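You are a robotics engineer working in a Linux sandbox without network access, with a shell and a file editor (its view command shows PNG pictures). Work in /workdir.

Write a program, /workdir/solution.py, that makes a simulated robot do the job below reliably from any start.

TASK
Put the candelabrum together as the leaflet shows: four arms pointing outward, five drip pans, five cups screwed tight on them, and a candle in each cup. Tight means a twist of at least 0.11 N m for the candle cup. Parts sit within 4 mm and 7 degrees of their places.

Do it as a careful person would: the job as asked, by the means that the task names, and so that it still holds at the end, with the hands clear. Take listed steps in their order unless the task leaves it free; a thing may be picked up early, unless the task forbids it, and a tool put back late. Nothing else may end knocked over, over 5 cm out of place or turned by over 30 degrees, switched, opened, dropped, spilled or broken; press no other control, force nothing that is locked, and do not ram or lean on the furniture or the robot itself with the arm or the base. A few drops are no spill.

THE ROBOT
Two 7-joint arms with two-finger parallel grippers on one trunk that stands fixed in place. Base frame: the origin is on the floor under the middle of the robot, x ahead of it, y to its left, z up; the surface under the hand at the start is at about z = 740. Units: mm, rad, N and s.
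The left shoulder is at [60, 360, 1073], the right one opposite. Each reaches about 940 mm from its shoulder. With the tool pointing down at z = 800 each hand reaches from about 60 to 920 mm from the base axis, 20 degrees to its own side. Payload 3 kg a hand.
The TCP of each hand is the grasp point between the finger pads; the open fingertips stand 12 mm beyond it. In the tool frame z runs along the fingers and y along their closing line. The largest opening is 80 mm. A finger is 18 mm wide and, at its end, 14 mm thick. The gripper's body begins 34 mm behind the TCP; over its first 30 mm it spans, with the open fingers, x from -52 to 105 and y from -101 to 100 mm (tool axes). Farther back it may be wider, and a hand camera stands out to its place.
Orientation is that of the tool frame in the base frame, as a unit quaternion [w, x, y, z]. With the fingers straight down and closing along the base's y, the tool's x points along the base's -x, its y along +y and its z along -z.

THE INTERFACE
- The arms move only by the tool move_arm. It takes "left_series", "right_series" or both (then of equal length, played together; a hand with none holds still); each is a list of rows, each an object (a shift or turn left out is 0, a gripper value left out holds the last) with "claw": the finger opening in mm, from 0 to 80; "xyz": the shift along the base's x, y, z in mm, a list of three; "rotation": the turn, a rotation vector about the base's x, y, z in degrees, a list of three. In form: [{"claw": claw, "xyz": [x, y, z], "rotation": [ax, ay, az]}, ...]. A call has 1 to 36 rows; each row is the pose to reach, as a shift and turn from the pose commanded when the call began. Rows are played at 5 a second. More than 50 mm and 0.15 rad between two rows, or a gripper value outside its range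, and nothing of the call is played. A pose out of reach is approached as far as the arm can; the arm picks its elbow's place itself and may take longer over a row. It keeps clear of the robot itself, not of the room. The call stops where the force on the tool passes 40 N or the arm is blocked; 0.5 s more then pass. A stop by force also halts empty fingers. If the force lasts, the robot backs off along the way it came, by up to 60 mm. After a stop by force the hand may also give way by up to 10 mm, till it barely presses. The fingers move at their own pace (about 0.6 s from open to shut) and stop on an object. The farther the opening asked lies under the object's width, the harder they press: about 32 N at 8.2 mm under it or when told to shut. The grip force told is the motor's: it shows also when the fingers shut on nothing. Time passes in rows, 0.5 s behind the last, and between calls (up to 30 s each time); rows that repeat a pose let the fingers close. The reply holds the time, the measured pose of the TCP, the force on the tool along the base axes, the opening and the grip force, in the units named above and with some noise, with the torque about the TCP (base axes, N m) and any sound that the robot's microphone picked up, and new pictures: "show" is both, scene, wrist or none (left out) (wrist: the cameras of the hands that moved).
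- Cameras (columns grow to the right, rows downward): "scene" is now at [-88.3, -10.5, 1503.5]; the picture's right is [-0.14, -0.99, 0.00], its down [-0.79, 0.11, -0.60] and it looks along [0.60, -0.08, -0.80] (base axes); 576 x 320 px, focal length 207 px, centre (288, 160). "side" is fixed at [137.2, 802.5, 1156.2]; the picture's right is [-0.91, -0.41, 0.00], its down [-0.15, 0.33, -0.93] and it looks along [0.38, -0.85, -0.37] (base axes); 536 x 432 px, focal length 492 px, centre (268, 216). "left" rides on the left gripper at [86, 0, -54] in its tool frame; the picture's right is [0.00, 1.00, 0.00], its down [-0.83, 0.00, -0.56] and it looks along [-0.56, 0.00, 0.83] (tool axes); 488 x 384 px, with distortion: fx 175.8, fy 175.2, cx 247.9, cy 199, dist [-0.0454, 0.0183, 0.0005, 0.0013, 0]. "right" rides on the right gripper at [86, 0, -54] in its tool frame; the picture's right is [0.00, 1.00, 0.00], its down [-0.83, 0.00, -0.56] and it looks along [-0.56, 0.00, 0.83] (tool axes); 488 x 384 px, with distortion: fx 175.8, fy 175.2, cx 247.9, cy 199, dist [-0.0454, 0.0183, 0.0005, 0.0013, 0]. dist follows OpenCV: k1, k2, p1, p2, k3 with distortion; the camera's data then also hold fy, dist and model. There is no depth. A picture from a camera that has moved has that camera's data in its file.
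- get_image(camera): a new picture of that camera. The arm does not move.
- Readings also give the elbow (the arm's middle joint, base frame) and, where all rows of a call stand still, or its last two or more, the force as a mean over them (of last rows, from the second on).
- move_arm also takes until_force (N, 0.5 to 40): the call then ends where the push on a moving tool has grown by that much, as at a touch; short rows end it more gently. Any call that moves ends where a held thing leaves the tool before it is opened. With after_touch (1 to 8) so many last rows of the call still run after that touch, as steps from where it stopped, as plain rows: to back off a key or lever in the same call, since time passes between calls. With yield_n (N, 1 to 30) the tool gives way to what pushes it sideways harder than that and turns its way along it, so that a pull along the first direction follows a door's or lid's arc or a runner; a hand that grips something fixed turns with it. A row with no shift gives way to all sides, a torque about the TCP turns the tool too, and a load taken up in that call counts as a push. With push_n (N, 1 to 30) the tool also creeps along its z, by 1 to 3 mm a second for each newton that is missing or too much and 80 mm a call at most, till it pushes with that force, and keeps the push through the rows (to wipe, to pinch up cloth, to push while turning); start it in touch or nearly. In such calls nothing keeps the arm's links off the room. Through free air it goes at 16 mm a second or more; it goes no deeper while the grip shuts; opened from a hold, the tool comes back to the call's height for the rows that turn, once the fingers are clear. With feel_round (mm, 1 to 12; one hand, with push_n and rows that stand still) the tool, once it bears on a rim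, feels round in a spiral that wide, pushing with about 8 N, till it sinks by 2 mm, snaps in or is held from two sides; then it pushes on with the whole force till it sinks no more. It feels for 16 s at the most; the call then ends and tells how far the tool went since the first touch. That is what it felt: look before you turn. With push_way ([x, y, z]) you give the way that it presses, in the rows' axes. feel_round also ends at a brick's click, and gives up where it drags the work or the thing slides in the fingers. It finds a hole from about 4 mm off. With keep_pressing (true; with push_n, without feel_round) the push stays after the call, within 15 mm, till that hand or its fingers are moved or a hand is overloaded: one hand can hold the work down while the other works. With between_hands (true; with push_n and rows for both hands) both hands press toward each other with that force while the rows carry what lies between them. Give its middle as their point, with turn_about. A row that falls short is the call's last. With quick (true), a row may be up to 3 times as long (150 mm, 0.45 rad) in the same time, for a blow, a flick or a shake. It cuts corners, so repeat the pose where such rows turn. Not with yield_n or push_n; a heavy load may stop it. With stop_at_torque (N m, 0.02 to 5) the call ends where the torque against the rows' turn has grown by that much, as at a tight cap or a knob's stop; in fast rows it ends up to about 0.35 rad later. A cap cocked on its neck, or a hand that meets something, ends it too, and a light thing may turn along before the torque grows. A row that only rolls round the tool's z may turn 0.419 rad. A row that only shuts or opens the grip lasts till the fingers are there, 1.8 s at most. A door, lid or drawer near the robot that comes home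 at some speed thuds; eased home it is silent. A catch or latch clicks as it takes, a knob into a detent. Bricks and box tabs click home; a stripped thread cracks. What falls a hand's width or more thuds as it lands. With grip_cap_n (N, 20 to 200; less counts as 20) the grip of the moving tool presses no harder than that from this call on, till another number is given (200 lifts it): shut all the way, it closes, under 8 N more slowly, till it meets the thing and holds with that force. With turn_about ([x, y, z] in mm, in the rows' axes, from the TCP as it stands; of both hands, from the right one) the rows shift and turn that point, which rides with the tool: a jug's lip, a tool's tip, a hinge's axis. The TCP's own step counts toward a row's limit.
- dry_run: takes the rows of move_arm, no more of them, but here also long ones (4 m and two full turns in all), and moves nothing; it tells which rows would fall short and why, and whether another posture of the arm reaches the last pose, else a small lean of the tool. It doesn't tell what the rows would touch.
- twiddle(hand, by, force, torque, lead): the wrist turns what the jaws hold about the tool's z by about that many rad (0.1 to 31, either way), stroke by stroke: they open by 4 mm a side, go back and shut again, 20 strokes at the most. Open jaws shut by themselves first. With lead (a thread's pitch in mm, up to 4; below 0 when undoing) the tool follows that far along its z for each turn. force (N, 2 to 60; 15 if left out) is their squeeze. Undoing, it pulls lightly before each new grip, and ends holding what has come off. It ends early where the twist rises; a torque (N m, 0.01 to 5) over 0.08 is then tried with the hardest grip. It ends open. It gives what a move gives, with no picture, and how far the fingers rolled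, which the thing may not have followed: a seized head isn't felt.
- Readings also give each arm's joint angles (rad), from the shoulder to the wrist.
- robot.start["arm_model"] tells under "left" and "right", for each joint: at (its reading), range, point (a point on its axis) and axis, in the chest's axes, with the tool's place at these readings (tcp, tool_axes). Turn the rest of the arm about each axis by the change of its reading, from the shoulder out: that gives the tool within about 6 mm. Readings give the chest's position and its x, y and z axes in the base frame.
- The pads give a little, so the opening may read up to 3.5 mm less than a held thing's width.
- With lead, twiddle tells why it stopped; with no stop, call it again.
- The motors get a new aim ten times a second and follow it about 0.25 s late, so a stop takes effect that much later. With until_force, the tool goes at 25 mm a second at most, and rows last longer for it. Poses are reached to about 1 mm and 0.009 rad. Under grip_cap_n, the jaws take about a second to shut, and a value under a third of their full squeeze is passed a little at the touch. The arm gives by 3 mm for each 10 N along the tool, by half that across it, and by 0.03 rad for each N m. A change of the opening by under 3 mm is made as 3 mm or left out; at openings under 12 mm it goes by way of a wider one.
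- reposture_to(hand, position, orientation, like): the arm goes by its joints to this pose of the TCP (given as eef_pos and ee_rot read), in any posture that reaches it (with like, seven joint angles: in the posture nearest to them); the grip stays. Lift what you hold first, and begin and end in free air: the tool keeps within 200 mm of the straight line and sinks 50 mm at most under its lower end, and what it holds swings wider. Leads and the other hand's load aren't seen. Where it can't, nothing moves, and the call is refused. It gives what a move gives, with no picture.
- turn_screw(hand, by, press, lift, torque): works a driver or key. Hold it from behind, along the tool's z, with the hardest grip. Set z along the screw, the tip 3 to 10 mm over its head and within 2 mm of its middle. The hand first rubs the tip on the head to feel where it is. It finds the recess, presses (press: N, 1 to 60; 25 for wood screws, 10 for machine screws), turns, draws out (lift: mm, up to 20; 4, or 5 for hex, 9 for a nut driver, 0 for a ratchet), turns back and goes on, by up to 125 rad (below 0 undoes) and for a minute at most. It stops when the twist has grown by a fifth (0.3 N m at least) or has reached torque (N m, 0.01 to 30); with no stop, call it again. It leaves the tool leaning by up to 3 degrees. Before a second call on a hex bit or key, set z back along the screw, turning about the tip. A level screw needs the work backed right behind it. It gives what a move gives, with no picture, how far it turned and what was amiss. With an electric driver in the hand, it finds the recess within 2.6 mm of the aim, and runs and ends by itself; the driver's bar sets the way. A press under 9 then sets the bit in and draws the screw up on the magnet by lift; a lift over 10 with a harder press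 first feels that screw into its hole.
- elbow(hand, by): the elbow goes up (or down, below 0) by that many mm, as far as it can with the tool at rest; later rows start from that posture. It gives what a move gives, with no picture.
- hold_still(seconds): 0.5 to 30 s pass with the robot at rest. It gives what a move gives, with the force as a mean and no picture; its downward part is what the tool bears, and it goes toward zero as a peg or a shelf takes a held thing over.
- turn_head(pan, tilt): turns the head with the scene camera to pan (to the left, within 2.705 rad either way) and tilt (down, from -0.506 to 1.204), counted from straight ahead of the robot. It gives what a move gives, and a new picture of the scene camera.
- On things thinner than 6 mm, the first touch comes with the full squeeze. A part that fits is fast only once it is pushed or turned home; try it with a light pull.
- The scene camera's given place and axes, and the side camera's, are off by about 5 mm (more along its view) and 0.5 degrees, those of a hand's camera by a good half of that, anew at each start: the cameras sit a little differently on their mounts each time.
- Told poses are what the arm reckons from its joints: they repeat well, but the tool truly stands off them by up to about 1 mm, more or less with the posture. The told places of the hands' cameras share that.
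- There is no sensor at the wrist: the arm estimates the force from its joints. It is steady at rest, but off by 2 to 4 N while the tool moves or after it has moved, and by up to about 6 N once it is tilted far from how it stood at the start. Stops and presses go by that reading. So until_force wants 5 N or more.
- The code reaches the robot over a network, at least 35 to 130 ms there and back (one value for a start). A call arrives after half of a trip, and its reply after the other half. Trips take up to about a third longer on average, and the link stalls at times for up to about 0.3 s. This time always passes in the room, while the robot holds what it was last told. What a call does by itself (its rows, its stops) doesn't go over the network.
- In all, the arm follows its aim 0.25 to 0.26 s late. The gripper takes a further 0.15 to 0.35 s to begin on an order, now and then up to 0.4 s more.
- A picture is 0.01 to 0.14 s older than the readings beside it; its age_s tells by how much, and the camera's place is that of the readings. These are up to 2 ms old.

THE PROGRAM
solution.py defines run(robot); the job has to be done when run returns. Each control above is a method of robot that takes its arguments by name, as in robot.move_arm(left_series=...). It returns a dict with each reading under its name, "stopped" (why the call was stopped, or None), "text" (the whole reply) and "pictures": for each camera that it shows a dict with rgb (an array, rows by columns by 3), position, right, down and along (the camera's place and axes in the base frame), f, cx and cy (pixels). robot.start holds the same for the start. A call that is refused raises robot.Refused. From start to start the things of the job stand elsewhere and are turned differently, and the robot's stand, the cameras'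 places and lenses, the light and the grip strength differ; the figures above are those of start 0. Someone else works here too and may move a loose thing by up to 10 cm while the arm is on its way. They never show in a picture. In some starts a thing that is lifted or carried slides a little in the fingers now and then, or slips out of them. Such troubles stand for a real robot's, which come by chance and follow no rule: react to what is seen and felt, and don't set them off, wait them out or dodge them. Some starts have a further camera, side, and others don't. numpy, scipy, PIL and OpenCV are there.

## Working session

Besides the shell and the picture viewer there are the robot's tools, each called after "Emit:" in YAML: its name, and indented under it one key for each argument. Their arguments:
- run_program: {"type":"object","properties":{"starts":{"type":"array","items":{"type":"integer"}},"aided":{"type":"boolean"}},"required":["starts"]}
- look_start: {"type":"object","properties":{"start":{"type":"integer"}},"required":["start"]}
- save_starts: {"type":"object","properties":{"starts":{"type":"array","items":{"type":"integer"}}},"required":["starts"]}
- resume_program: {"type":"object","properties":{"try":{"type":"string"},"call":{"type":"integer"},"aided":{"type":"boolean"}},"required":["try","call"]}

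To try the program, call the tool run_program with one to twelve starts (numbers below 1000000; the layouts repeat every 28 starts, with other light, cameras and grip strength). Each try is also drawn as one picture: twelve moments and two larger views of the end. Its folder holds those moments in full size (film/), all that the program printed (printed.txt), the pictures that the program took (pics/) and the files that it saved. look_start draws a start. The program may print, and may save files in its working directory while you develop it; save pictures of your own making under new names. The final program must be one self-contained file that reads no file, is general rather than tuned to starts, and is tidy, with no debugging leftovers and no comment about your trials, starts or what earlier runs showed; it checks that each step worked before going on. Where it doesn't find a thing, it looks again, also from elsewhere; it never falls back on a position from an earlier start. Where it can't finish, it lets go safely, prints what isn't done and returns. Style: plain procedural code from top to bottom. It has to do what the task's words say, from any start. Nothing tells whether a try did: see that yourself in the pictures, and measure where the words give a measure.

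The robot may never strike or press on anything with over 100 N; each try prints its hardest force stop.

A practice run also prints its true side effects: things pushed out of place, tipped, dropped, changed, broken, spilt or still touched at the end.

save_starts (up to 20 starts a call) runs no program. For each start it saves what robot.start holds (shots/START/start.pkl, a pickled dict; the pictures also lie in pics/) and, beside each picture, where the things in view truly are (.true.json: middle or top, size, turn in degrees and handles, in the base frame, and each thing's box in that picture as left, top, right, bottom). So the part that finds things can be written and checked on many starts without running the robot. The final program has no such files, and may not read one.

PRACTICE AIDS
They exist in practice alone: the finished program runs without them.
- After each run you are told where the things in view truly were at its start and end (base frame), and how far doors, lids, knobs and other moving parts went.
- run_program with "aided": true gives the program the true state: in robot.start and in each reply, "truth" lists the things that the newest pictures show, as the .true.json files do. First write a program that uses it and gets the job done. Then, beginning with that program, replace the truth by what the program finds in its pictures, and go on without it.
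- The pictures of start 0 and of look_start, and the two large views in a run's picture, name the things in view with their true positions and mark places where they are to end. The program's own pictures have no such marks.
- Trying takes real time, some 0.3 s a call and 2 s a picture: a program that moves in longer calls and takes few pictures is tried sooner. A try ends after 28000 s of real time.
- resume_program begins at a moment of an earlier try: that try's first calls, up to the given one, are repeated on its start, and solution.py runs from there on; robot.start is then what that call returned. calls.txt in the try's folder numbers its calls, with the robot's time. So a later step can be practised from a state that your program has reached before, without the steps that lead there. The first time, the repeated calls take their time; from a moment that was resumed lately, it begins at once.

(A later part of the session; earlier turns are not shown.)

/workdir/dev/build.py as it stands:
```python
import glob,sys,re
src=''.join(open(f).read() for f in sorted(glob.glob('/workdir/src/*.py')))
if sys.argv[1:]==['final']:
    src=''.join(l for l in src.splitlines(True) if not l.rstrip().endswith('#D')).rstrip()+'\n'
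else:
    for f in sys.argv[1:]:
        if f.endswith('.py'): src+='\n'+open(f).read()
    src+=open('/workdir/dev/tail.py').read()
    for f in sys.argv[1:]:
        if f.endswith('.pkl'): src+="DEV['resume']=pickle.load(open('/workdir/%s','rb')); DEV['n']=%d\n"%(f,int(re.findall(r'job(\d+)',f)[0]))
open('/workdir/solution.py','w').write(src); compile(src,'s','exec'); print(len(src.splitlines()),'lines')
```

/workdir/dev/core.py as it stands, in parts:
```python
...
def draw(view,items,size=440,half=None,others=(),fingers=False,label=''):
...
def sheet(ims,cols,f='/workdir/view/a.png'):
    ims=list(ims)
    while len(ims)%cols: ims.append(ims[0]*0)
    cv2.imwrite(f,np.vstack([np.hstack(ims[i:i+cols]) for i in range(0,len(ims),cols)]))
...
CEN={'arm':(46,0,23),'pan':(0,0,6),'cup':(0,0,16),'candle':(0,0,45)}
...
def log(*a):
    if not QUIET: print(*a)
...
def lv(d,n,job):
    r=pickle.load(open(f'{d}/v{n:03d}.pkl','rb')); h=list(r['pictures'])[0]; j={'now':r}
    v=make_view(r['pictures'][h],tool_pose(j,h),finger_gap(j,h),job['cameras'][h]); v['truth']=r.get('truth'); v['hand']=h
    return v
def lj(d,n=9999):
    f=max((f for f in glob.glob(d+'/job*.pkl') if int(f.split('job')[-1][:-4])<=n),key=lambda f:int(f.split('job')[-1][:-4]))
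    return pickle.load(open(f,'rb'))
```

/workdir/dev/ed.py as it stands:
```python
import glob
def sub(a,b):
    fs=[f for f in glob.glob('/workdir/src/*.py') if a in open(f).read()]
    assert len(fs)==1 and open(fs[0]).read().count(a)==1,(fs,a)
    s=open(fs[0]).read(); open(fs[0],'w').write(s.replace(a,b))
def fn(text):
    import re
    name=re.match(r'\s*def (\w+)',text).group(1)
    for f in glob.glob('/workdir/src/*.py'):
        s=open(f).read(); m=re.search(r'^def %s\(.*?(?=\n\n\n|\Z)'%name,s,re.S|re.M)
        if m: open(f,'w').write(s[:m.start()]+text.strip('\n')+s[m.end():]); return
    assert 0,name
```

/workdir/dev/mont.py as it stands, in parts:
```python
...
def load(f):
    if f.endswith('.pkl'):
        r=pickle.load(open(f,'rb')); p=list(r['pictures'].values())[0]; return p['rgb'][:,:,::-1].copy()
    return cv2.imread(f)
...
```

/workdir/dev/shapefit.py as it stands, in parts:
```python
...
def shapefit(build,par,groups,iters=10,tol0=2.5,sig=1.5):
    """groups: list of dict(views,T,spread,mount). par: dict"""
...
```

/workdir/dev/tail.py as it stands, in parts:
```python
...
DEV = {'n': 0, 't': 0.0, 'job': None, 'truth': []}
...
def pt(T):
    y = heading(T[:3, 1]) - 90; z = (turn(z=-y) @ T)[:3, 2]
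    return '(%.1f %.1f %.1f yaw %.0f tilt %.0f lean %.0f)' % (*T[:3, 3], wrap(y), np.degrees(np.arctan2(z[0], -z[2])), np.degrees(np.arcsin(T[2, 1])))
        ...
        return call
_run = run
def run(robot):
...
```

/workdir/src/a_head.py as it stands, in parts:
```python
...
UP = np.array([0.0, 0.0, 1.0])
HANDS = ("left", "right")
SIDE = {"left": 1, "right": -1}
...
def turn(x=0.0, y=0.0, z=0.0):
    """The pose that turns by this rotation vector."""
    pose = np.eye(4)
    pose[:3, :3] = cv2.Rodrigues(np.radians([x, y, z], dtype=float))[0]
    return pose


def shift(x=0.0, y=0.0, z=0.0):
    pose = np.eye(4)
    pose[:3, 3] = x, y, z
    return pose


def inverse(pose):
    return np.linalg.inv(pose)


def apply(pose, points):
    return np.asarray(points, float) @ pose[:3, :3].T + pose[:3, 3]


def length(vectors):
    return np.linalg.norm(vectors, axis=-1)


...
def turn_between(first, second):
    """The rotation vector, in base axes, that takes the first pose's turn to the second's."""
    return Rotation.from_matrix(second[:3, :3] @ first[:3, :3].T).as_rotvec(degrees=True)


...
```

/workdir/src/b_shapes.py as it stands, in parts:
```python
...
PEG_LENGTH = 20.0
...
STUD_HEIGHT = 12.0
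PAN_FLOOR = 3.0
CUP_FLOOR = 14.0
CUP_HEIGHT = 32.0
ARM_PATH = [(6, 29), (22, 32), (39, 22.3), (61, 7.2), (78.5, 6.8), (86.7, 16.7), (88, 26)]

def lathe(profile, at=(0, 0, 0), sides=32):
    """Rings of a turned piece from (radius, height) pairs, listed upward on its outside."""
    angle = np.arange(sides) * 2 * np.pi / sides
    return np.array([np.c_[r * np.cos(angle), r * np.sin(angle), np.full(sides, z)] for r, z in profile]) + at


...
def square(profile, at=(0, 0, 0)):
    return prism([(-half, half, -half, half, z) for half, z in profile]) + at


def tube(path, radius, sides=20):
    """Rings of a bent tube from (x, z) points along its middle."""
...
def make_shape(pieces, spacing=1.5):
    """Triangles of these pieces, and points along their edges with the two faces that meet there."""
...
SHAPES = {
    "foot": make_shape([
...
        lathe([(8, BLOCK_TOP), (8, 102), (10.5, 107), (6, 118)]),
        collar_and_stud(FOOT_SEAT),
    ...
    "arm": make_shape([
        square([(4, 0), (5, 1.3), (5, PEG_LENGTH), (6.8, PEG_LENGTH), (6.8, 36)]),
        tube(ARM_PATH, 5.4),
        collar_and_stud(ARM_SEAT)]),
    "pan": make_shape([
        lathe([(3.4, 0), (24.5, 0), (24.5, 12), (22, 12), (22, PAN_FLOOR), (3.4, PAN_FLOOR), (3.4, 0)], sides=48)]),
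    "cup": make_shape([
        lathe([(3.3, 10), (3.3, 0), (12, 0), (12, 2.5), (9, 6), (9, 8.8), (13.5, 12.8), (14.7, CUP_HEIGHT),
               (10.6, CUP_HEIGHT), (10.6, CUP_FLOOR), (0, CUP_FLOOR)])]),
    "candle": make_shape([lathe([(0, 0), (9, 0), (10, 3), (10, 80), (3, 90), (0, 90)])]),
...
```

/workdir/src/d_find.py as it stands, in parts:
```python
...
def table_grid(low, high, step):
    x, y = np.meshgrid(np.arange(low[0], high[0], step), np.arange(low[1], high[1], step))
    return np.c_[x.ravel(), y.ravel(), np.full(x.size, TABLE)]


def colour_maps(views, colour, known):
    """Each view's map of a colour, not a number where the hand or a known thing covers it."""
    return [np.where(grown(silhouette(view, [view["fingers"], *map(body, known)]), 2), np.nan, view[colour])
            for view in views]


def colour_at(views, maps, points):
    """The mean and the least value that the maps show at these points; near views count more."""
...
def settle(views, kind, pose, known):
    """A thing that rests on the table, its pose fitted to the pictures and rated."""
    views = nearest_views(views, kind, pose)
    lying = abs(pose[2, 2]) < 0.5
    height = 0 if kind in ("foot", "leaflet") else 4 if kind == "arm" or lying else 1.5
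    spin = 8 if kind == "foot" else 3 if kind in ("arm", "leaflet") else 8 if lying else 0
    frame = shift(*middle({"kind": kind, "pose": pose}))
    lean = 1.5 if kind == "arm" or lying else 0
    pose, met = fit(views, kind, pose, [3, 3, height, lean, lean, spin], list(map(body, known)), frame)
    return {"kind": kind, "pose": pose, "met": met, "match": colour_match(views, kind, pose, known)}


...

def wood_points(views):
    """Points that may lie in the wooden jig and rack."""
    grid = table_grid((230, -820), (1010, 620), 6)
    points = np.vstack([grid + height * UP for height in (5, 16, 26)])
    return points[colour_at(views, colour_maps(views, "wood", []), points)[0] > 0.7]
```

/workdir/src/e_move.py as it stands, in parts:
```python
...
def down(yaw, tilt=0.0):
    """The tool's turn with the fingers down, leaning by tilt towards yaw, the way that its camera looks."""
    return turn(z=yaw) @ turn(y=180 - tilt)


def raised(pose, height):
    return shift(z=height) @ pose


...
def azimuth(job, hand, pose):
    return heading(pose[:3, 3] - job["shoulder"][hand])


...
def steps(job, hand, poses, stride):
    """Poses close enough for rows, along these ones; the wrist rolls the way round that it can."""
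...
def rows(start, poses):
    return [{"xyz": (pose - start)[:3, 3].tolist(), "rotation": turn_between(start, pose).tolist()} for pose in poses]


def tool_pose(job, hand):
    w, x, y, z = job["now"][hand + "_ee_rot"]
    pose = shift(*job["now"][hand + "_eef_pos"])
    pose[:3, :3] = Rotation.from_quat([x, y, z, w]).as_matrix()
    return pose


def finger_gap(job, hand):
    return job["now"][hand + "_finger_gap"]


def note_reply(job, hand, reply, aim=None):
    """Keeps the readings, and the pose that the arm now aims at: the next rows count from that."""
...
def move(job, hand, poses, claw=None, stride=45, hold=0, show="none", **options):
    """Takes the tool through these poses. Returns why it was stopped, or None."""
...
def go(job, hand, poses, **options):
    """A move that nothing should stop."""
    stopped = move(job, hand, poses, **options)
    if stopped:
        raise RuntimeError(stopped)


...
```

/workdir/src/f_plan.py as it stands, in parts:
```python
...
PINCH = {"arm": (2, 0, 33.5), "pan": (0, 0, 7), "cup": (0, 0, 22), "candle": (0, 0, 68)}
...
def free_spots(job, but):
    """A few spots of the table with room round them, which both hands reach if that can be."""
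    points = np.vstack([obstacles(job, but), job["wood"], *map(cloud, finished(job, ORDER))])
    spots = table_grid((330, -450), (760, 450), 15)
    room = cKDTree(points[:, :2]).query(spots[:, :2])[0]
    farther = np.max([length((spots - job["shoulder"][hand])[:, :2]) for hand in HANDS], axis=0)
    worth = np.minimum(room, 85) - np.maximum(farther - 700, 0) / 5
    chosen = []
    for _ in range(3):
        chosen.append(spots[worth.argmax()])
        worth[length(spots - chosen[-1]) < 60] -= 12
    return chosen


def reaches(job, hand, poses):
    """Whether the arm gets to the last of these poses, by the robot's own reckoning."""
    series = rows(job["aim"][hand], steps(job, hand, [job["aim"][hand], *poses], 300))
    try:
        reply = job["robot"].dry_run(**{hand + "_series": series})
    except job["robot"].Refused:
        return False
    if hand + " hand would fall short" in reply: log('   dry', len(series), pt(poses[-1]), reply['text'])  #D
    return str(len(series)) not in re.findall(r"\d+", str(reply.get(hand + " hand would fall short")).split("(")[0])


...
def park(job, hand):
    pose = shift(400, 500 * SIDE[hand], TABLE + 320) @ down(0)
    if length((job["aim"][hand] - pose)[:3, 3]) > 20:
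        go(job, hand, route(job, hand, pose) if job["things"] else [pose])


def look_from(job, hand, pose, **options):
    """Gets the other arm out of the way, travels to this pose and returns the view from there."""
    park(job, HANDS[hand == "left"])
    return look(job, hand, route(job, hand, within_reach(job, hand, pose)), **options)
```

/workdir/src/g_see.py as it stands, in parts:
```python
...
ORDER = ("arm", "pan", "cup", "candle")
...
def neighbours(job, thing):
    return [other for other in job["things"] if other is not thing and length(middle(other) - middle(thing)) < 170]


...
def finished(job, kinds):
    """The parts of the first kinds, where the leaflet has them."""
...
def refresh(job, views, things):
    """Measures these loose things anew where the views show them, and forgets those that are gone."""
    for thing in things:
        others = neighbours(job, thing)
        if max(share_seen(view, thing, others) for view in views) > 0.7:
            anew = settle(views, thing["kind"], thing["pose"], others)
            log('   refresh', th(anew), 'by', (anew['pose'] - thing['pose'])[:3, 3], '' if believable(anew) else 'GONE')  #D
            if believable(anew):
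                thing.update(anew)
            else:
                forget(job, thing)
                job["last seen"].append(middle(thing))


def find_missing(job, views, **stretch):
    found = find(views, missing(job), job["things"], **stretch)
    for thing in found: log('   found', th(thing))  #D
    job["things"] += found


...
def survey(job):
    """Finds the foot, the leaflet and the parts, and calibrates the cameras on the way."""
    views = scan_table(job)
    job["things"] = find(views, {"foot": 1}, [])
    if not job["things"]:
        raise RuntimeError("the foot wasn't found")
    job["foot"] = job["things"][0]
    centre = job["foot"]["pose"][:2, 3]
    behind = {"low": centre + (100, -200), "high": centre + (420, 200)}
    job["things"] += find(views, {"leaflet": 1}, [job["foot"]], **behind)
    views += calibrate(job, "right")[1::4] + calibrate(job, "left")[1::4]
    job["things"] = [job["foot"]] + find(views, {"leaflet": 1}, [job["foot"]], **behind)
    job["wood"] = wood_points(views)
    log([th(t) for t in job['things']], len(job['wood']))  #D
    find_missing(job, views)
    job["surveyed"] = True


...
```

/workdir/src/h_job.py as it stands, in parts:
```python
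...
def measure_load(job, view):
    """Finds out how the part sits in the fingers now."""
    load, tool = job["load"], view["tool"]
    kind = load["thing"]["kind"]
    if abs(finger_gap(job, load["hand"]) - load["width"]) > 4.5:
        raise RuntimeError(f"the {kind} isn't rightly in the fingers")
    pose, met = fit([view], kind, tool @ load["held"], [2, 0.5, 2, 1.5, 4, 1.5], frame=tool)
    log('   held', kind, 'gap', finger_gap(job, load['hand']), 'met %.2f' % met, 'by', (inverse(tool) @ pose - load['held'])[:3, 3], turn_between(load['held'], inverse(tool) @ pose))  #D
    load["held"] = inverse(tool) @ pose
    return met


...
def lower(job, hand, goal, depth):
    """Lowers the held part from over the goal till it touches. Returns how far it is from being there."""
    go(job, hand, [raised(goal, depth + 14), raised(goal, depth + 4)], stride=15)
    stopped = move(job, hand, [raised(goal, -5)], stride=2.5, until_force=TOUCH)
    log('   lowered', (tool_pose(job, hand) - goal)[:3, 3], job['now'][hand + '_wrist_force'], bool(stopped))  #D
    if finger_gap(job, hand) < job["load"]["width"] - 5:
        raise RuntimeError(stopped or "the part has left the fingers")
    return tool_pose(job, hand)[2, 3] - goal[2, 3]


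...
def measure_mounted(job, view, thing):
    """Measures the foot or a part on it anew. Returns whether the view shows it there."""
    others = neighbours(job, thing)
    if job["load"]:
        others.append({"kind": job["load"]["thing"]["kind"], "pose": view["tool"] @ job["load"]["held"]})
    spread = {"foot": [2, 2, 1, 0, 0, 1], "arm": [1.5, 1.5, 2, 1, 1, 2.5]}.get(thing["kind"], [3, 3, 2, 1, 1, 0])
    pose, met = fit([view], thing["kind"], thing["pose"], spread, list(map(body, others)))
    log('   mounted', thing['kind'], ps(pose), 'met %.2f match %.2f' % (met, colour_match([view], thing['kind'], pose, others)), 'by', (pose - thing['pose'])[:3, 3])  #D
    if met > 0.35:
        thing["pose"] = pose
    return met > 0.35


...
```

```bash
cd /workdir && cat > dev/shp.py <<'E'
exec(open('/workdir/dev/shapefit.py').read())
d='runs/011_start0'; job=lj('runs/010_start0',24); txt=open(d+'/log.txt').read()
def pan(rb,rt,ri,h,fl,rh): return [lathe([(rh,0),(rb,0),(rt,h),(ri,h),(ri-2.5,fl+1.5),(ri-5,fl),(rh,fl),(rh,0)],sides=48)]
def cup(rf,hf,r1,h1,r2,rt,ri,h,hl): return [lathe([(3.3,10),(3.3,0),(rf,0),(rf,hf),(8,6),(8,8.8),(r1,h1),(r2,27),(rt,hl),(rt,h),(ri,h),(10.6,28),(10.6,17),(8,14),(0,14)])]
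def candle(r0,r1,h1,rt,h): return [lathe([(0,0),(9,0),(r0,3),(r1,h1),(rt,h),(0,h+.5)])]
def arm(hh,ht,rad,x1,z1,x2,z2,x3,z3,x4,z4,x5,z5,z0,sx,sz,cr,ch,st):
    return [square([(4,0),(5,1.3),(5,20),(hh,20),(hh,ht)]),tube([(6,z0),(x1,z1),(x2,z2),(x3,z3),(x4,z4),(x5,z5),(sx,26)],rad),
     lathe([(0,-9),(5.5,-9),(cr,-ch),(cr,0),(3,0),(3,st-1),(2,st),(0,st)],(sx,0,sz))]
B={'pan':(pan,dict(rb=23.3,rt=25.2,ri=23.2,h=12,fl=2.8,rh=3.3),(513,296,740,0)),
'cup':(cup,dict(rf=12,hf=2.5,r1=13,h1=13,r2=14,rt=15.8,ri=12,h=32,hl=30.5),(615,-356,740,0)),
'candle':(candle,dict(r0=10,r1=10,h1=80,rt=3,h=89.5),(542,-466,745,0)),
'arm':(arm,dict(hh=6.8,ht=36,rad=5.4,z0=29,x1=22,z1=32,x2=39,z2=22.3,x3=61,z3=7.2,x4=78.5,z4=6.8,x5=86.7,z5=16.7,sx=88,sz=34,cr=11,ch=4,st=12),(363.5,-214,740,-87))}
ims=[]
for kind in sys.argv[1:]:
    f,par,p=B[kind]; V=[lv(d,int(n),job) for n in re.findall(r'\[(\d+) \d+\] shape '+kind,txt)]
    T=shift(*p[:3])@turn(z=p[3])@turn(y=2*(kind=='arm'))
    g=dict(views=V,T=T,spread=[2,2,0,0,0,0] if kind!='arm' else [2,2,0,1,0,1])
    sh=shapefit(f,par,[g],iters=8,tol0=1.5,sig=1)
    ims+=[draw(v,[(sh,g['T'])],400) for v in [V[i] for i in (1,2,5,9)]]
sheet(ims,4)
E
python3 dev/shp.py pan cup candle arm
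```

```text
{'rb': 22.18, 'rt': 24.94, 'ri': 23.04, 'h': 11.93, 'fl': 1.91, 'rh': 3.53} [0.69]
(512.4 294.9 740.0 yaw -0.0 sl 0.0) [4.97 2.1  4.16] [0.11 0.12 0.09]
{'rf': 12.04, 'hf': 2.76, 'r1': 13.22, 'h1': 12.31, 'r2': 13.78, 'rt': 15.93, 'ri': 12.38, 'h': 34.03, 'hl': 33.89} [0.74]
(614.5 -355.7 740.0 yaw -0.0 sl 0.0) [-0.65 -1.31  3.38] [0.05 0.08 0.41]
{'r0': 9.66, 'r1': 10.02, 'h1': 81.8, 'rt': 4.11, 'h': 89.84} [0.66]
(542.0 -465.8 745.0 yaw 0.0 sl 0.0) [-0.65 -1.31  3.38] [0.05 0.08 0.41]
{'hh': 6.53, 'ht': 35.37, 'rad': 5.32, 'z0': 29.01, 'x1': 22.3, 'z1': 32.55, 'x2': 38.8, 'z2': 22.39, 'x3': 60.81, 'z3': 7.16, 'x4': 79.29, 'z4': 6.64, 'x5': 87.05, 'z5': 17.61, 'sx': 87.97, 'sz': 34.17, 'cr': 10.9, 'ch': 4.32, 'st': 11.51} [0.54]
(363.5 -213.1 740.0 yaw -86.8 sl 2.1) [-0.65 -1.31  3.38] [0.05 0.08 0.41]
```

View /workdir/view/a.png

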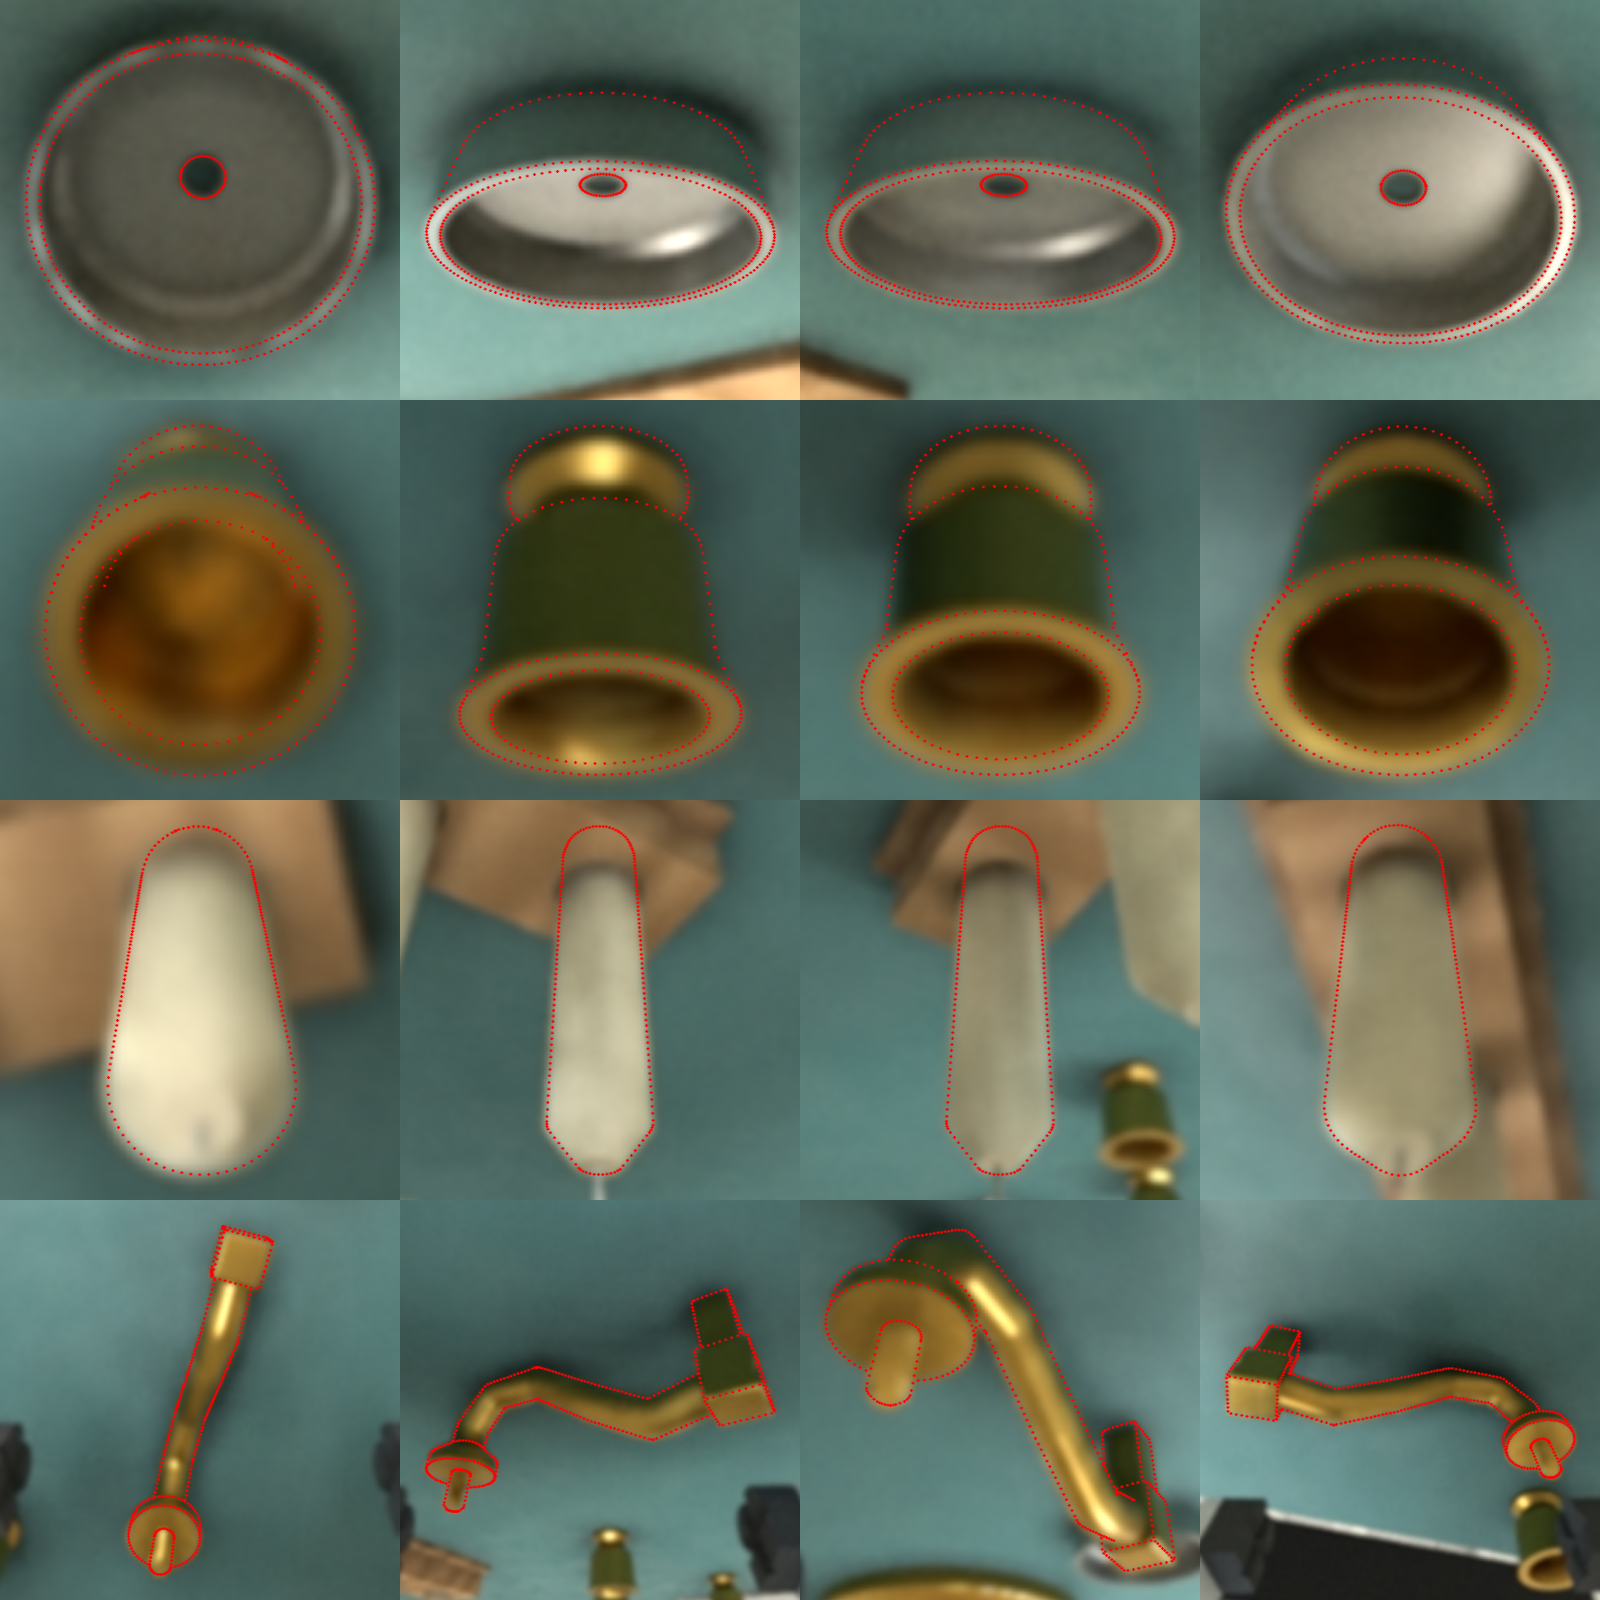

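```bash
cd /workdir && python3 - <<'E'
exec(open('/workdir/dev/ed.py').read())
sub('PAN_FLOOR = 3.0','PAN_FLOOR = 2.0')
sub('[(6, 29), (22, 32), (39, 22.3), (61, 7.2), (78.5, 6.8), (86.7, 16.7), (88, 26)]','[(6, 29), (22.3, 32.5), (38.8, 22.4), (60.8, 7.2), (79.3, 6.6), (87, 17.6), (88, 26)]')
sub('(6.8, PEG_LENGTH), (6.8, 36)]),\n        tube(ARM_PATH, 5.4)','(6.6, PEG_LENGTH), (6.6, 35.5)]),\n        tube(ARM_PATH, 5.3)')
sub('lathe([(3.4, 0), (24.5, 0), (24.5, 12), (22, 12), (22, PAN_FLOOR), (3.4, PAN_FLOOR), (3.4, 0)], sides=48)]),',
    'lathe([(3.5, 0), (22.2, 0), (25, 12), (23, 12), (20.5, 3.5), (18, PAN_FLOOR), (3.5, PAN_FLOOR), (3.5, 0)],\n              sides=48)]),')
sub('''(12, 2.5), (9, 6), (9, 8.8), (13.5, 12.8), (14.7, CUP_HEIGHT),
               (10.6, CUP_HEIGHT), (10.6, CUP_FLOOR), (0, CUP_FLOOR)])]),''','''(12, 2.7), (8, 6), (8, 8.8), (13.2, 12.3), (13.8, 27), (16, CUP_HEIGHT),
               (12.3, CUP_HEIGHT), (10.6, 24), (10.6, 17), (8, CUP_FLOOR), (0, CUP_FLOOR)])]),''')
sub('CUP_HEIGHT = 32.0','CUP_HEIGHT = 34.0')
sub('(10, 80), (3, 90), (0, 90)])]),','(10, 81.8), (4, 90), (0, 90.5)])]),\n    "rack": make_shape([lathe([(11, 0), (16, 0), (16, 15), (11, 15), (11, 0)], sides=12)]),')
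sub('''    pose, met = fit(views, kind, pose, [3, 3, height''','''    if kind == "candle" and not lying:
        known = known + [{"kind": "rack", "pose": pose}]
    pose, met = fit(views, kind, pose, [3, 3, height''')
sub('''def wood_points(views):''','''def off_table_points(views, known):
    """Points at the table's height where no bare table is seen: beyond its edges, or under something unknown."""
    grid = table_grid((230, -600), (900, 600), 10)
    return grid[colour_at(views, colour_maps(views, "table", known), grid)[0] < 0.25]


def wood_points(views):''')
sub('''    find_missing(job, views)
''','''    find_missing(job, views)
    job["off table"] = off_table_points(views, job["things"])
''')
sub('job["wood"], *map(cloud, finished(job, ORDER))])','job["wood"], job["off table"], *map(cloud, finished(job, ORDER))])')
sub('''    series = rows(job["aim"][hand], steps(job, hand, [job["aim"][hand], *poses], 300))''','''    park(job, HANDS[hand == "left"])
    series = rows(job["aim"][hand], steps(job, hand, [job["aim"][hand], *poses], 300))''')
sub('''    pose, met = fit([view], kind, tool @ load["held"], [2, 0.5, 2, 1.5, 4, 1.5], frame=tool)''',
'''    others = list(map(body, neighbours(job, {"kind": kind, "pose": tool @ load["held"]})))
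    pose, met = fit([view], kind, tool @ load["held"], [2, 0.5, 2, 1.5, 4, 1.5], others, tool)''')
sub('raised(goal, -5)','raised(goal, -8)')
s=open('dev/tail.py').read()
s=s.replace("_run = run","""CEN = {'arm': (46, 0, 23), 'pan': (0, 0, 6), 'cup': (0, 0, 16), 'candle': (0, 0, 45)}
def te(kind, T):
    L = [t for t in DEV['truth'] if t['name'].endswith(kind)]
    if not L: return ''
    c = apply(T, CEN[kind]); e = c - min(L, key=lambda t: length(c - t['centre']))['centre']
    return 'ERR %s' % e.round(1) if length(e) < 25 else ''
_fit = fit
def fit(views, kind, pose, spread, others=(), frame=None, mount=(0, 0)):
    r = _fit(views, kind, pose, spread, others, frame, mount)
    if len(views) == 1:
        import sys
        pickle.dump((DEV['n'], sys._getframe(1).f_code.co_name, kind, pose, spread, [(next(k for k in SHAPES if SHAPES[k] is s), T) for s, T in others], frame, r), open('fits.pkl', 'ab'))
    return r
_run = run""")
open('dev/tail.py','w').write(s)
sub("turn_between(load['held'], inverse(tool) @ pose))  #D","turn_between(load['held'], inverse(tool) @ pose), te(kind, pose))  #D")
sub("'by', (pose - thing['pose'])[:3, 3])  #D","'by', (pose - thing['pose'])[:3, 3], te(thing['kind'], pose))  #D")
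sub("else 'GONE')  #D","else 'GONE', te(anew['kind'], anew['pose']))  #D")
E
echo "te=lambda *a:''" >> dev/core.py
cat > dev/x_thread.py <<'E'
def tighten(job, cup):
    robot=job['robot']; hand=min(HANDS,key=lambda h:job['aim'][h][2,3])
    def st(tag):
        r=job['now']; DEV['truth']=robot.get_image(camera='side')['truth']
        t=min((t for t in DEV['truth'] if t['name'].endswith('cup')),key=lambda t:length(t['centre']-cup['pose'][:3,3]))
        log(tag,pt(tool_pose(job,hand)),'F',r[hand+'_wrist_force'],'T',r[hand+'_wrist_torque'],'gap',finger_gap(job,hand),r.get('fingers rolled'),t['centre'],t['yaw'],t['tilt'],t['foot_top_z'])
    st('released')
    over = shift(*apply(cup["pose"], PINCH["cup"]) + 4 * UP)
    grip = over @ down(azimuth(job, hand, over) - 45 * SIDE[hand])
    go(job,hand,[raised(grip,50),raised(grip,20)]); go(job,hand,[grip],stride=5); st('down')
    for i in range(6):
        note_reply(job, hand, robot.twiddle(hand=hand, by=5, force=20, torque=0.2, lead=1.0)); st('tw')
        if job['now']['stopped']: break
    go(job,hand,[job['aim'][hand]],claw=0,hold=3); st('grip')
    move(job,hand,[raised(job['aim'][hand],6)],stride=2,until_force=8); st('pull')
    raise SystemExit
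E
python3 dev/build.py dev/x_thread.py runs/010_start0/job378.pkl
```

```text
1283 lines
```

Emit:
resume_program:
  try: "010_start0"
  call: 378
  aided: true

```text
start 0: the program crashed; ended at 652 s after 11 calls; force stops 7, the hardest at 73 N; side effects: candle cup is still touched; picture: runs/012_start0/film.png
truly, at the start (base frame, mm): candelabrum arm middle [551.0, 19.0, 761.0], turned 164.0 degrees; candelabrum arm middle [646.0, -182.0, 761.0], turned -19.0 degrees; candelabrum arm middle [349.0, 202.0, 766.0], turned -86.0 degrees; candelabrum arm middle [366.0, -260.0, 761.0], turned -87.0 degrees; drip pan middle [670.0, 209.0, 746.0], turned 144.0 degrees; short candle middle [330.0, -471.0, 790.0], turned -89.0 degrees; drip pan middle [394.0, 363.0, 746.0], turned -18.0 degrees; short candle middle [383.0, -469.0, 790.0], turned -89.0 degrees; drip pan middle [381.0, -150.0, 746.0], turned 98.0 degrees; short candle middle [436.0, -468.0, 790.0], turned -89.0 degrees; drip pan middle [513.0, 296.0, 746.0], turned 72.0 degrees; short candle middle [489.0, -467.0, 790.0], turned -89.0 degrees; drip pan middle [641.0, 97.0, 746.0], turned 6.0 degrees; short candle middle [542.0, -466.0, 790.0], turned -89.0 degrees; candle cup middle [296.0, -116.0, 756.0], turned -146.0 degrees; candle cup middle [615.0, -356.0, 756.0], turned 118.0 degrees
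truly, at the end (base frame, mm): candelabrum arm middle [551.0, 19.0, 761.0], turned 164.0 degrees; candelabrum arm middle [597.0, -94.0, 824.0], turned -15.0 degrees; candelabrum arm middle [593.0, -204.0, 749.0], turned -154.0 degrees; candelabrum arm middle [672.0, -56.0, 749.0], turned 61.0 degrees; drip pan middle [574.0, -22.0, 753.0], turned 110.0 degrees; short candle middle [330.0, -471.0, 790.0], turned -89.0 degrees; drip pan middle [418.0, -26.0, 746.0], turned -102.0 degrees; short candle middle [383.0, -469.0, 790.0], turned -89.0 degrees; drip pan middle [348.0, -33.0, 746.0], turned 89.0 degrees; short candle middle [436.0, -468.0, 790.0], turned -89.0 degrees; drip pan middle [513.0, 296.0, 746.0], turned 72.0 degrees; short candle middle [489.0, -467.0, 790.0], turned -89.0 degrees; drip pan middle [493.0, -102.0, 759.0], turned -80.0 degrees; short candle middle [542.0, -466.0, 790.0], turned -89.0 degrees; candle cup middle [560.0, -46.0, 930.0], turned -101.0 degrees; candle cup middle [615.0, -356.0, 756.0], turned 118.0 degrees
Traceback (most recent call last):
  File "solution.py", line 1281, in run
    try: _run(Proxy(robot))
         ~~~~^^^^^^^^^^^^^^
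  File "solution.py", line 1208, in run
    recover(job)
    ~~~~~~~^^^^^
  File "solution.py", line 1192, in recover
    set_down(job)
    ~~~~~~~~^^^^^
  File "solution.py", line 1046, in set_down
    job["spots"] = free_spots(job, None)
                   ~~~~~~~~~~^^^^^^^^^^^
  File "solution.py", line 732, in free_spots
    points = np.vstack([obstacles(job, but), job["wood"], job["off table"], *map(cloud, finished(job, ORDER))])
                                                          ~~~^^^^^^^^^^^^^
KeyError: 'off table'
```

```bash
cd /workdir; cut -c1-200 runs/012_start0/log.txt
```

```text
[381 636] PLAN cup(297.5 -112.9 743.4 yaw 0.0 sl 0.0) m0.58 c0.90 left (297.5 -112.9 769.4 yaw -165 tilt 0 lean 0) -> 0 (572.7 -23.7 864.5 yaw -120 tilt 0 lean -0) cost 3.5
[382 640]    refresh cup(296.1 -116.6 740.5 yaw 0.0 sl 0.0) m0.78 c0.92 by [-1.38 -3.71 -2.9 ]  ERR [ 0.1 -0.6  0.5]
[387 647]    held cup gap 29.0 met 0.79 by [-0.45  0.34  0.52] [0.11 0.08 0.07] ERR [-0.5 -0.8 -0.7]
[388 650]    held cup gap 29.0 met 0.74 by [ 0.26 -0.11 -0.3 ] [0.1  0.01 0.09] ERR [-0.2 -0.7  0.2]
[388 650]    mounted pan (571.9 -33.5 838.3 yaw -35.2 sl 2.4) met 0.23 match -0.17 by [-0.71 -9.73  1.82] 
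[388 650] TROUBLE the place for the cup isn't where it was
[389 652] END cpu 2
```

```bash
cd /workdir && ls && ls src dev runs && cat src/a_head.py src/b_shapes.py
```

```text
dev
pics
runs
shots
solution.py
src
start0
view
dev:
a.py
b.py
build.py
c.py
cam.py
core.py
ed.py
lib0.py
mont.py
shapefit.py
shp.py
sidefit.py
tail.py
x_cal.py
x_shape.py
x_thread.py

runs:
003_start0
004_start0
005_start0
006_start1
007_start0
007_start1
007_start2
007_start3
007_start4
007_start5
007_start6
007_start7
007_start8
007_start9
008_start0
008_start1
008_start2
008_start3
008_start4
008_start5
009_start0
009_start1
010_start0
010_start1
011_start0
012_start0

src:
a_head.py
b_shapes.py
c_vision.py
d_find.py
e_move.py
f_plan.py
g_see.py
h_job.py
"""Puts the candelabrum together: four arms, five drip pans, five cups, five candles.

Lengths are in mm and angles in degrees. A pose is a 4 x 4 matrix in the base frame.
A thing is a dict with its kind and its pose; `job` holds all that is known so far.
"""
import re
from itertools import product

import cv2
import numpy as np
from scipy.spatial import cKDTree
from scipy.spatial.transform import Rotation

TABLE = 740.0
UP = np.array([0.0, 0.0, 1.0])
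HANDS = ("left", "right")
SIDE = {"left": 1, "right": -1}


# ---------------------------------------------------------------- poses

def turn(x=0.0, y=0.0, z=0.0):
    """The pose that turns by this rotation vector."""
    pose = np.eye(4)
    pose[:3, :3] = cv2.Rodrigues(np.radians([x, y, z], dtype=float))[0]
    return pose


def shift(x=0.0, y=0.0, z=0.0):
    pose = np.eye(4)
    pose[:3, 3] = x, y, z
    return pose


def inverse(pose):
    return np.linalg.inv(pose)


def apply(pose, points):
    return np.asarray(points, float) @ pose[:3, :3].T + pose[:3, 3]


def length(vectors):
    return np.linalg.norm(vectors, axis=-1)


def unit(vectors):
    return vectors / np.maximum(length(vectors), 1e-9)[..., None]


def heading(vector):
    return np.degrees(np.arctan2(vector[1], vector[0]))


def wrap(angle):
    return (angle + 180) % 360 - 180


def turn_between(first, second):
    """The rotation vector, in base axes, that takes the first pose's turn to the second's."""
    return Rotation.from_matrix(second[:3, :3] @ first[:3, :3].T).as_rotvec(degrees=True)


def slant(pose):
    """How far the z axis of a pose leans from upright."""
    return np.degrees(np.arccos(np.clip(pose[2, 2], -1, 1)))


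# ---------------------------------------------------------------- shapes

BLOCK_TOP = 82.0        # the face of the foot that has the sockets
SOCKET_OUT = 21.0
PEG_LENGTH = 20.0
ARM_SEAT = (88.0, 0.0, 34.0)    # the collar that bears a pan, on an arm and on the foot
FOOT_SEAT = (0.0, 0.0, 122.0)
STUD_HEIGHT = 12.0
PAN_FLOOR = 2.0
CUP_FLOOR = 14.0
CUP_HEIGHT = 34.0
ARM_PATH = [(6, 29), (22.3, 32.5), (38.8, 22.4), (60.8, 7.2), (79.3, 6.6), (87, 17.6), (88, 26)]


def lathe(profile, at=(0, 0, 0), sides=32):
    """Rings of a turned piece from (radius, height) pairs, listed upward on its outside."""
    angle = np.arange(sides) * 2 * np.pi / sides
    return np.array([np.c_[r * np.cos(angle), r * np.sin(angle), np.full(sides, z)] for r, z in profile]) + at


def prism(sections):
    """Rings of a piece from rectangular sections (x from, x to, y from, y to, z), closed at its ends."""
    rings = np.array([[(x1, y1, z), (x0, y1, z), (x0, y0, z), (x1, y0, z)] for x0, x1, y0, y1, z in sections], float)
    return np.array([0 * rings[0] + rings[0].mean(0), *rings, 0 * rings[0] + rings[-1].mean(0)])


def square(profile, at=(0, 0, 0)):
    return prism([(-half, half, -half, half, z) for half, z in profile]) + at


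def tube(path, radius, sides=20):
    """Rings of a bent tube from (x, z) points along its middle."""
    middle = np.array([(x, 0, z) for x, z in path], float)
    ahead = unit(np.diff(middle, axis=0))
    ahead = unit(np.vstack([ahead[:1], ahead]) + np.vstack([ahead, ahead[-1:]]))
    angle = np.arange(sides)[:, None] * 2 * np.pi / sides
    across = np.array([0.0, 1.0, 0.0])
    return np.array([m + radius * (np.cos(angle) * across + np.sin(angle) * np.cross(a, across))
                     for m, a in zip(middle, ahead)])


def make_shape(pieces, spacing=1.5):
    """Triangles of these pieces, and points along their edges with the two faces that meet there."""
    triangles, edges = [], []
    for rings in pieces:
        onward = np.roll(rings, -1, axis=1)
        normal = unit(np.cross(onward[1:] - rings[:-1], rings[1:] - onward[:-1]))
        triangles += [np.stack([rings[:-1], onward[:-1], onward[1:]], 2).reshape(-1, 3, 3),
                      np.stack([rings[:-1], onward[1:], rings[1:]], 2).reshape(-1, 3, 3)]
        edges += [np.stack([rings[1:-1], onward[1:-1], normal[:-1], normal[1:]], 2).reshape(-1, 4, 3),
                  np.stack([rings[:-1], rings[1:], normal, np.roll(normal, 1, axis=1)], 2).reshape(-1, 4, 3)]
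    edges = np.vstack(edges)
    edges = edges[length(edges[:, 1] - edges[:, 0]) > 0.2]
    span = edges[:, 1] - edges[:, 0]
    count = np.ceil(length(span) / spacing).astype(int)
    of = np.repeat(np.arange(len(edges)), count)
    along = np.concatenate([(np.arange(n) + 0.5) / n for n in count])
    points = edges[of, 0] + along[:, None] * span[of]
    return {"pieces": pieces, "triangles": np.vstack(triangles), "points": points, "tangents": unit(span)[of],
            "lengths": (length(span) / count)[of], "faces": edges[of, 2:],
            "sharp": (edges[of, 2] * edges[of, 3]).sum(1) < 0.5,
            "cloud": points[np.unique(np.round(points / 4), axis=0, return_index=True)[1]]}


def collar_and_stud(seat):
    return lathe([(0, -9), (5.5, -9), (11, -4), (11, 0), (3, 0), (3, 11), (2, STUD_HEIGHT), (0, STUD_HEIGHT)], seat)


def fingers_shape(gap):
    """Both fingers and the gripper's body in the tool frame, a little oversize."""
    pieces = [prism([(-32, 32, -105, 105, -75), (-22, 22, -105, 105, -33)])]
    sections = [(13, 8, 44, -36), (13, 8, 32, -22), (10, 7, 16, -7), (10, -0.5, 16, -6.5), (10, -0.5, 15, 13)]
    for side in (1, -1):
        pieces.append(prism([(-x, x, *sorted([side * (gap / 2 + a), side * (gap / 2 + b)]), z)
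                             for x, a, b, z in sections]))
    return make_shape(pieces, 50)


SHAPES = {
    "foot": make_shape([
        lathe([(0, 0), (61.1, 0), (61.1, 9), (20, 16), (8, 28), (13, 34), (13, 46), (8, 53), (8, 62)], sides=64),
        square([(31, 62), (31, BLOCK_TOP)]),
        lathe([(8, BLOCK_TOP), (8, 102), (10.5, 107), (6, 118)]),
        collar_and_stud(FOOT_SEAT),
        *[square([(5, 0), (5, 0.1)], apply(turn(z=a), (SOCKET_OUT, 0, BLOCK_TOP)))[1:] for a in (0, 90, 180, 270)]]),
    "arm": make_shape([
        square([(4, 0), (5, 1.3), (5, PEG_LENGTH), (6.6, PEG_LENGTH), (6.6, 35.5)]),
        tube(ARM_PATH, 5.3),
        collar_and_stud(ARM_SEAT)]),
    "pan": make_shape([
        lathe([(3.5, 0), (22.2, 0), (25, 12), (23, 12), (20.5, 3.5), (18, PAN_FLOOR), (3.5, PAN_FLOOR), (3.5, 0)],
              sides=48)]),
    "cup": make_shape([
        lathe([(3.3, 10), (3.3, 0), (12, 0), (12, 2.7), (8, 6), (8, 8.8), (13.2, 12.3), (13.8, 27), (16, CUP_HEIGHT),
               (12.3, CUP_HEIGHT), (10.6, 24), (10.6, 17), (8, CUP_FLOOR), (0, CUP_FLOOR)])]),
    "candle": make_shape([lathe([(0, 0), (9, 0), (10, 3), (10, 81.8), (4, 90), (0, 90.5)])]),
    "rack": make_shape([lathe([(11, 0), (16, 0), (16, 15), (11, 15), (11, 0)], sides=12)]),
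    "leaflet": make_shape([prism([(0.576 * z, 0.576 * z + 4, -210, 210, z) for z in np.linspace(0, 257, 18)])], 10),
}
COLOURS = {"foot": "brass", "arm": "brass", "pan": "pale", "cup": "brass", "candle": "pale", "leaflet": "paper"}
# The ways in which each kind can rest on the table, the upright one first.
RESTS = {
    "foot": [np.eye(4)],
    "leaflet": [np.eye(4)],
    "arm": [turn(y=2)] + [shift(z=4.6) @ turn(y=-0.6) @ turn(x=side * 79) for side in (1, -1)],
    "pan": [np.eye(4), shift(z=12) @ turn(x=180)],
    "cup": [np.eye(4), shift(z=CUP_HEIGHT) @ turn(x=180), shift(-16, 0, 14) @ turn(y=90)],
    "candle": [shift(z=5), shift(-45, 0, 10) @ turn(y=90)],
}
```

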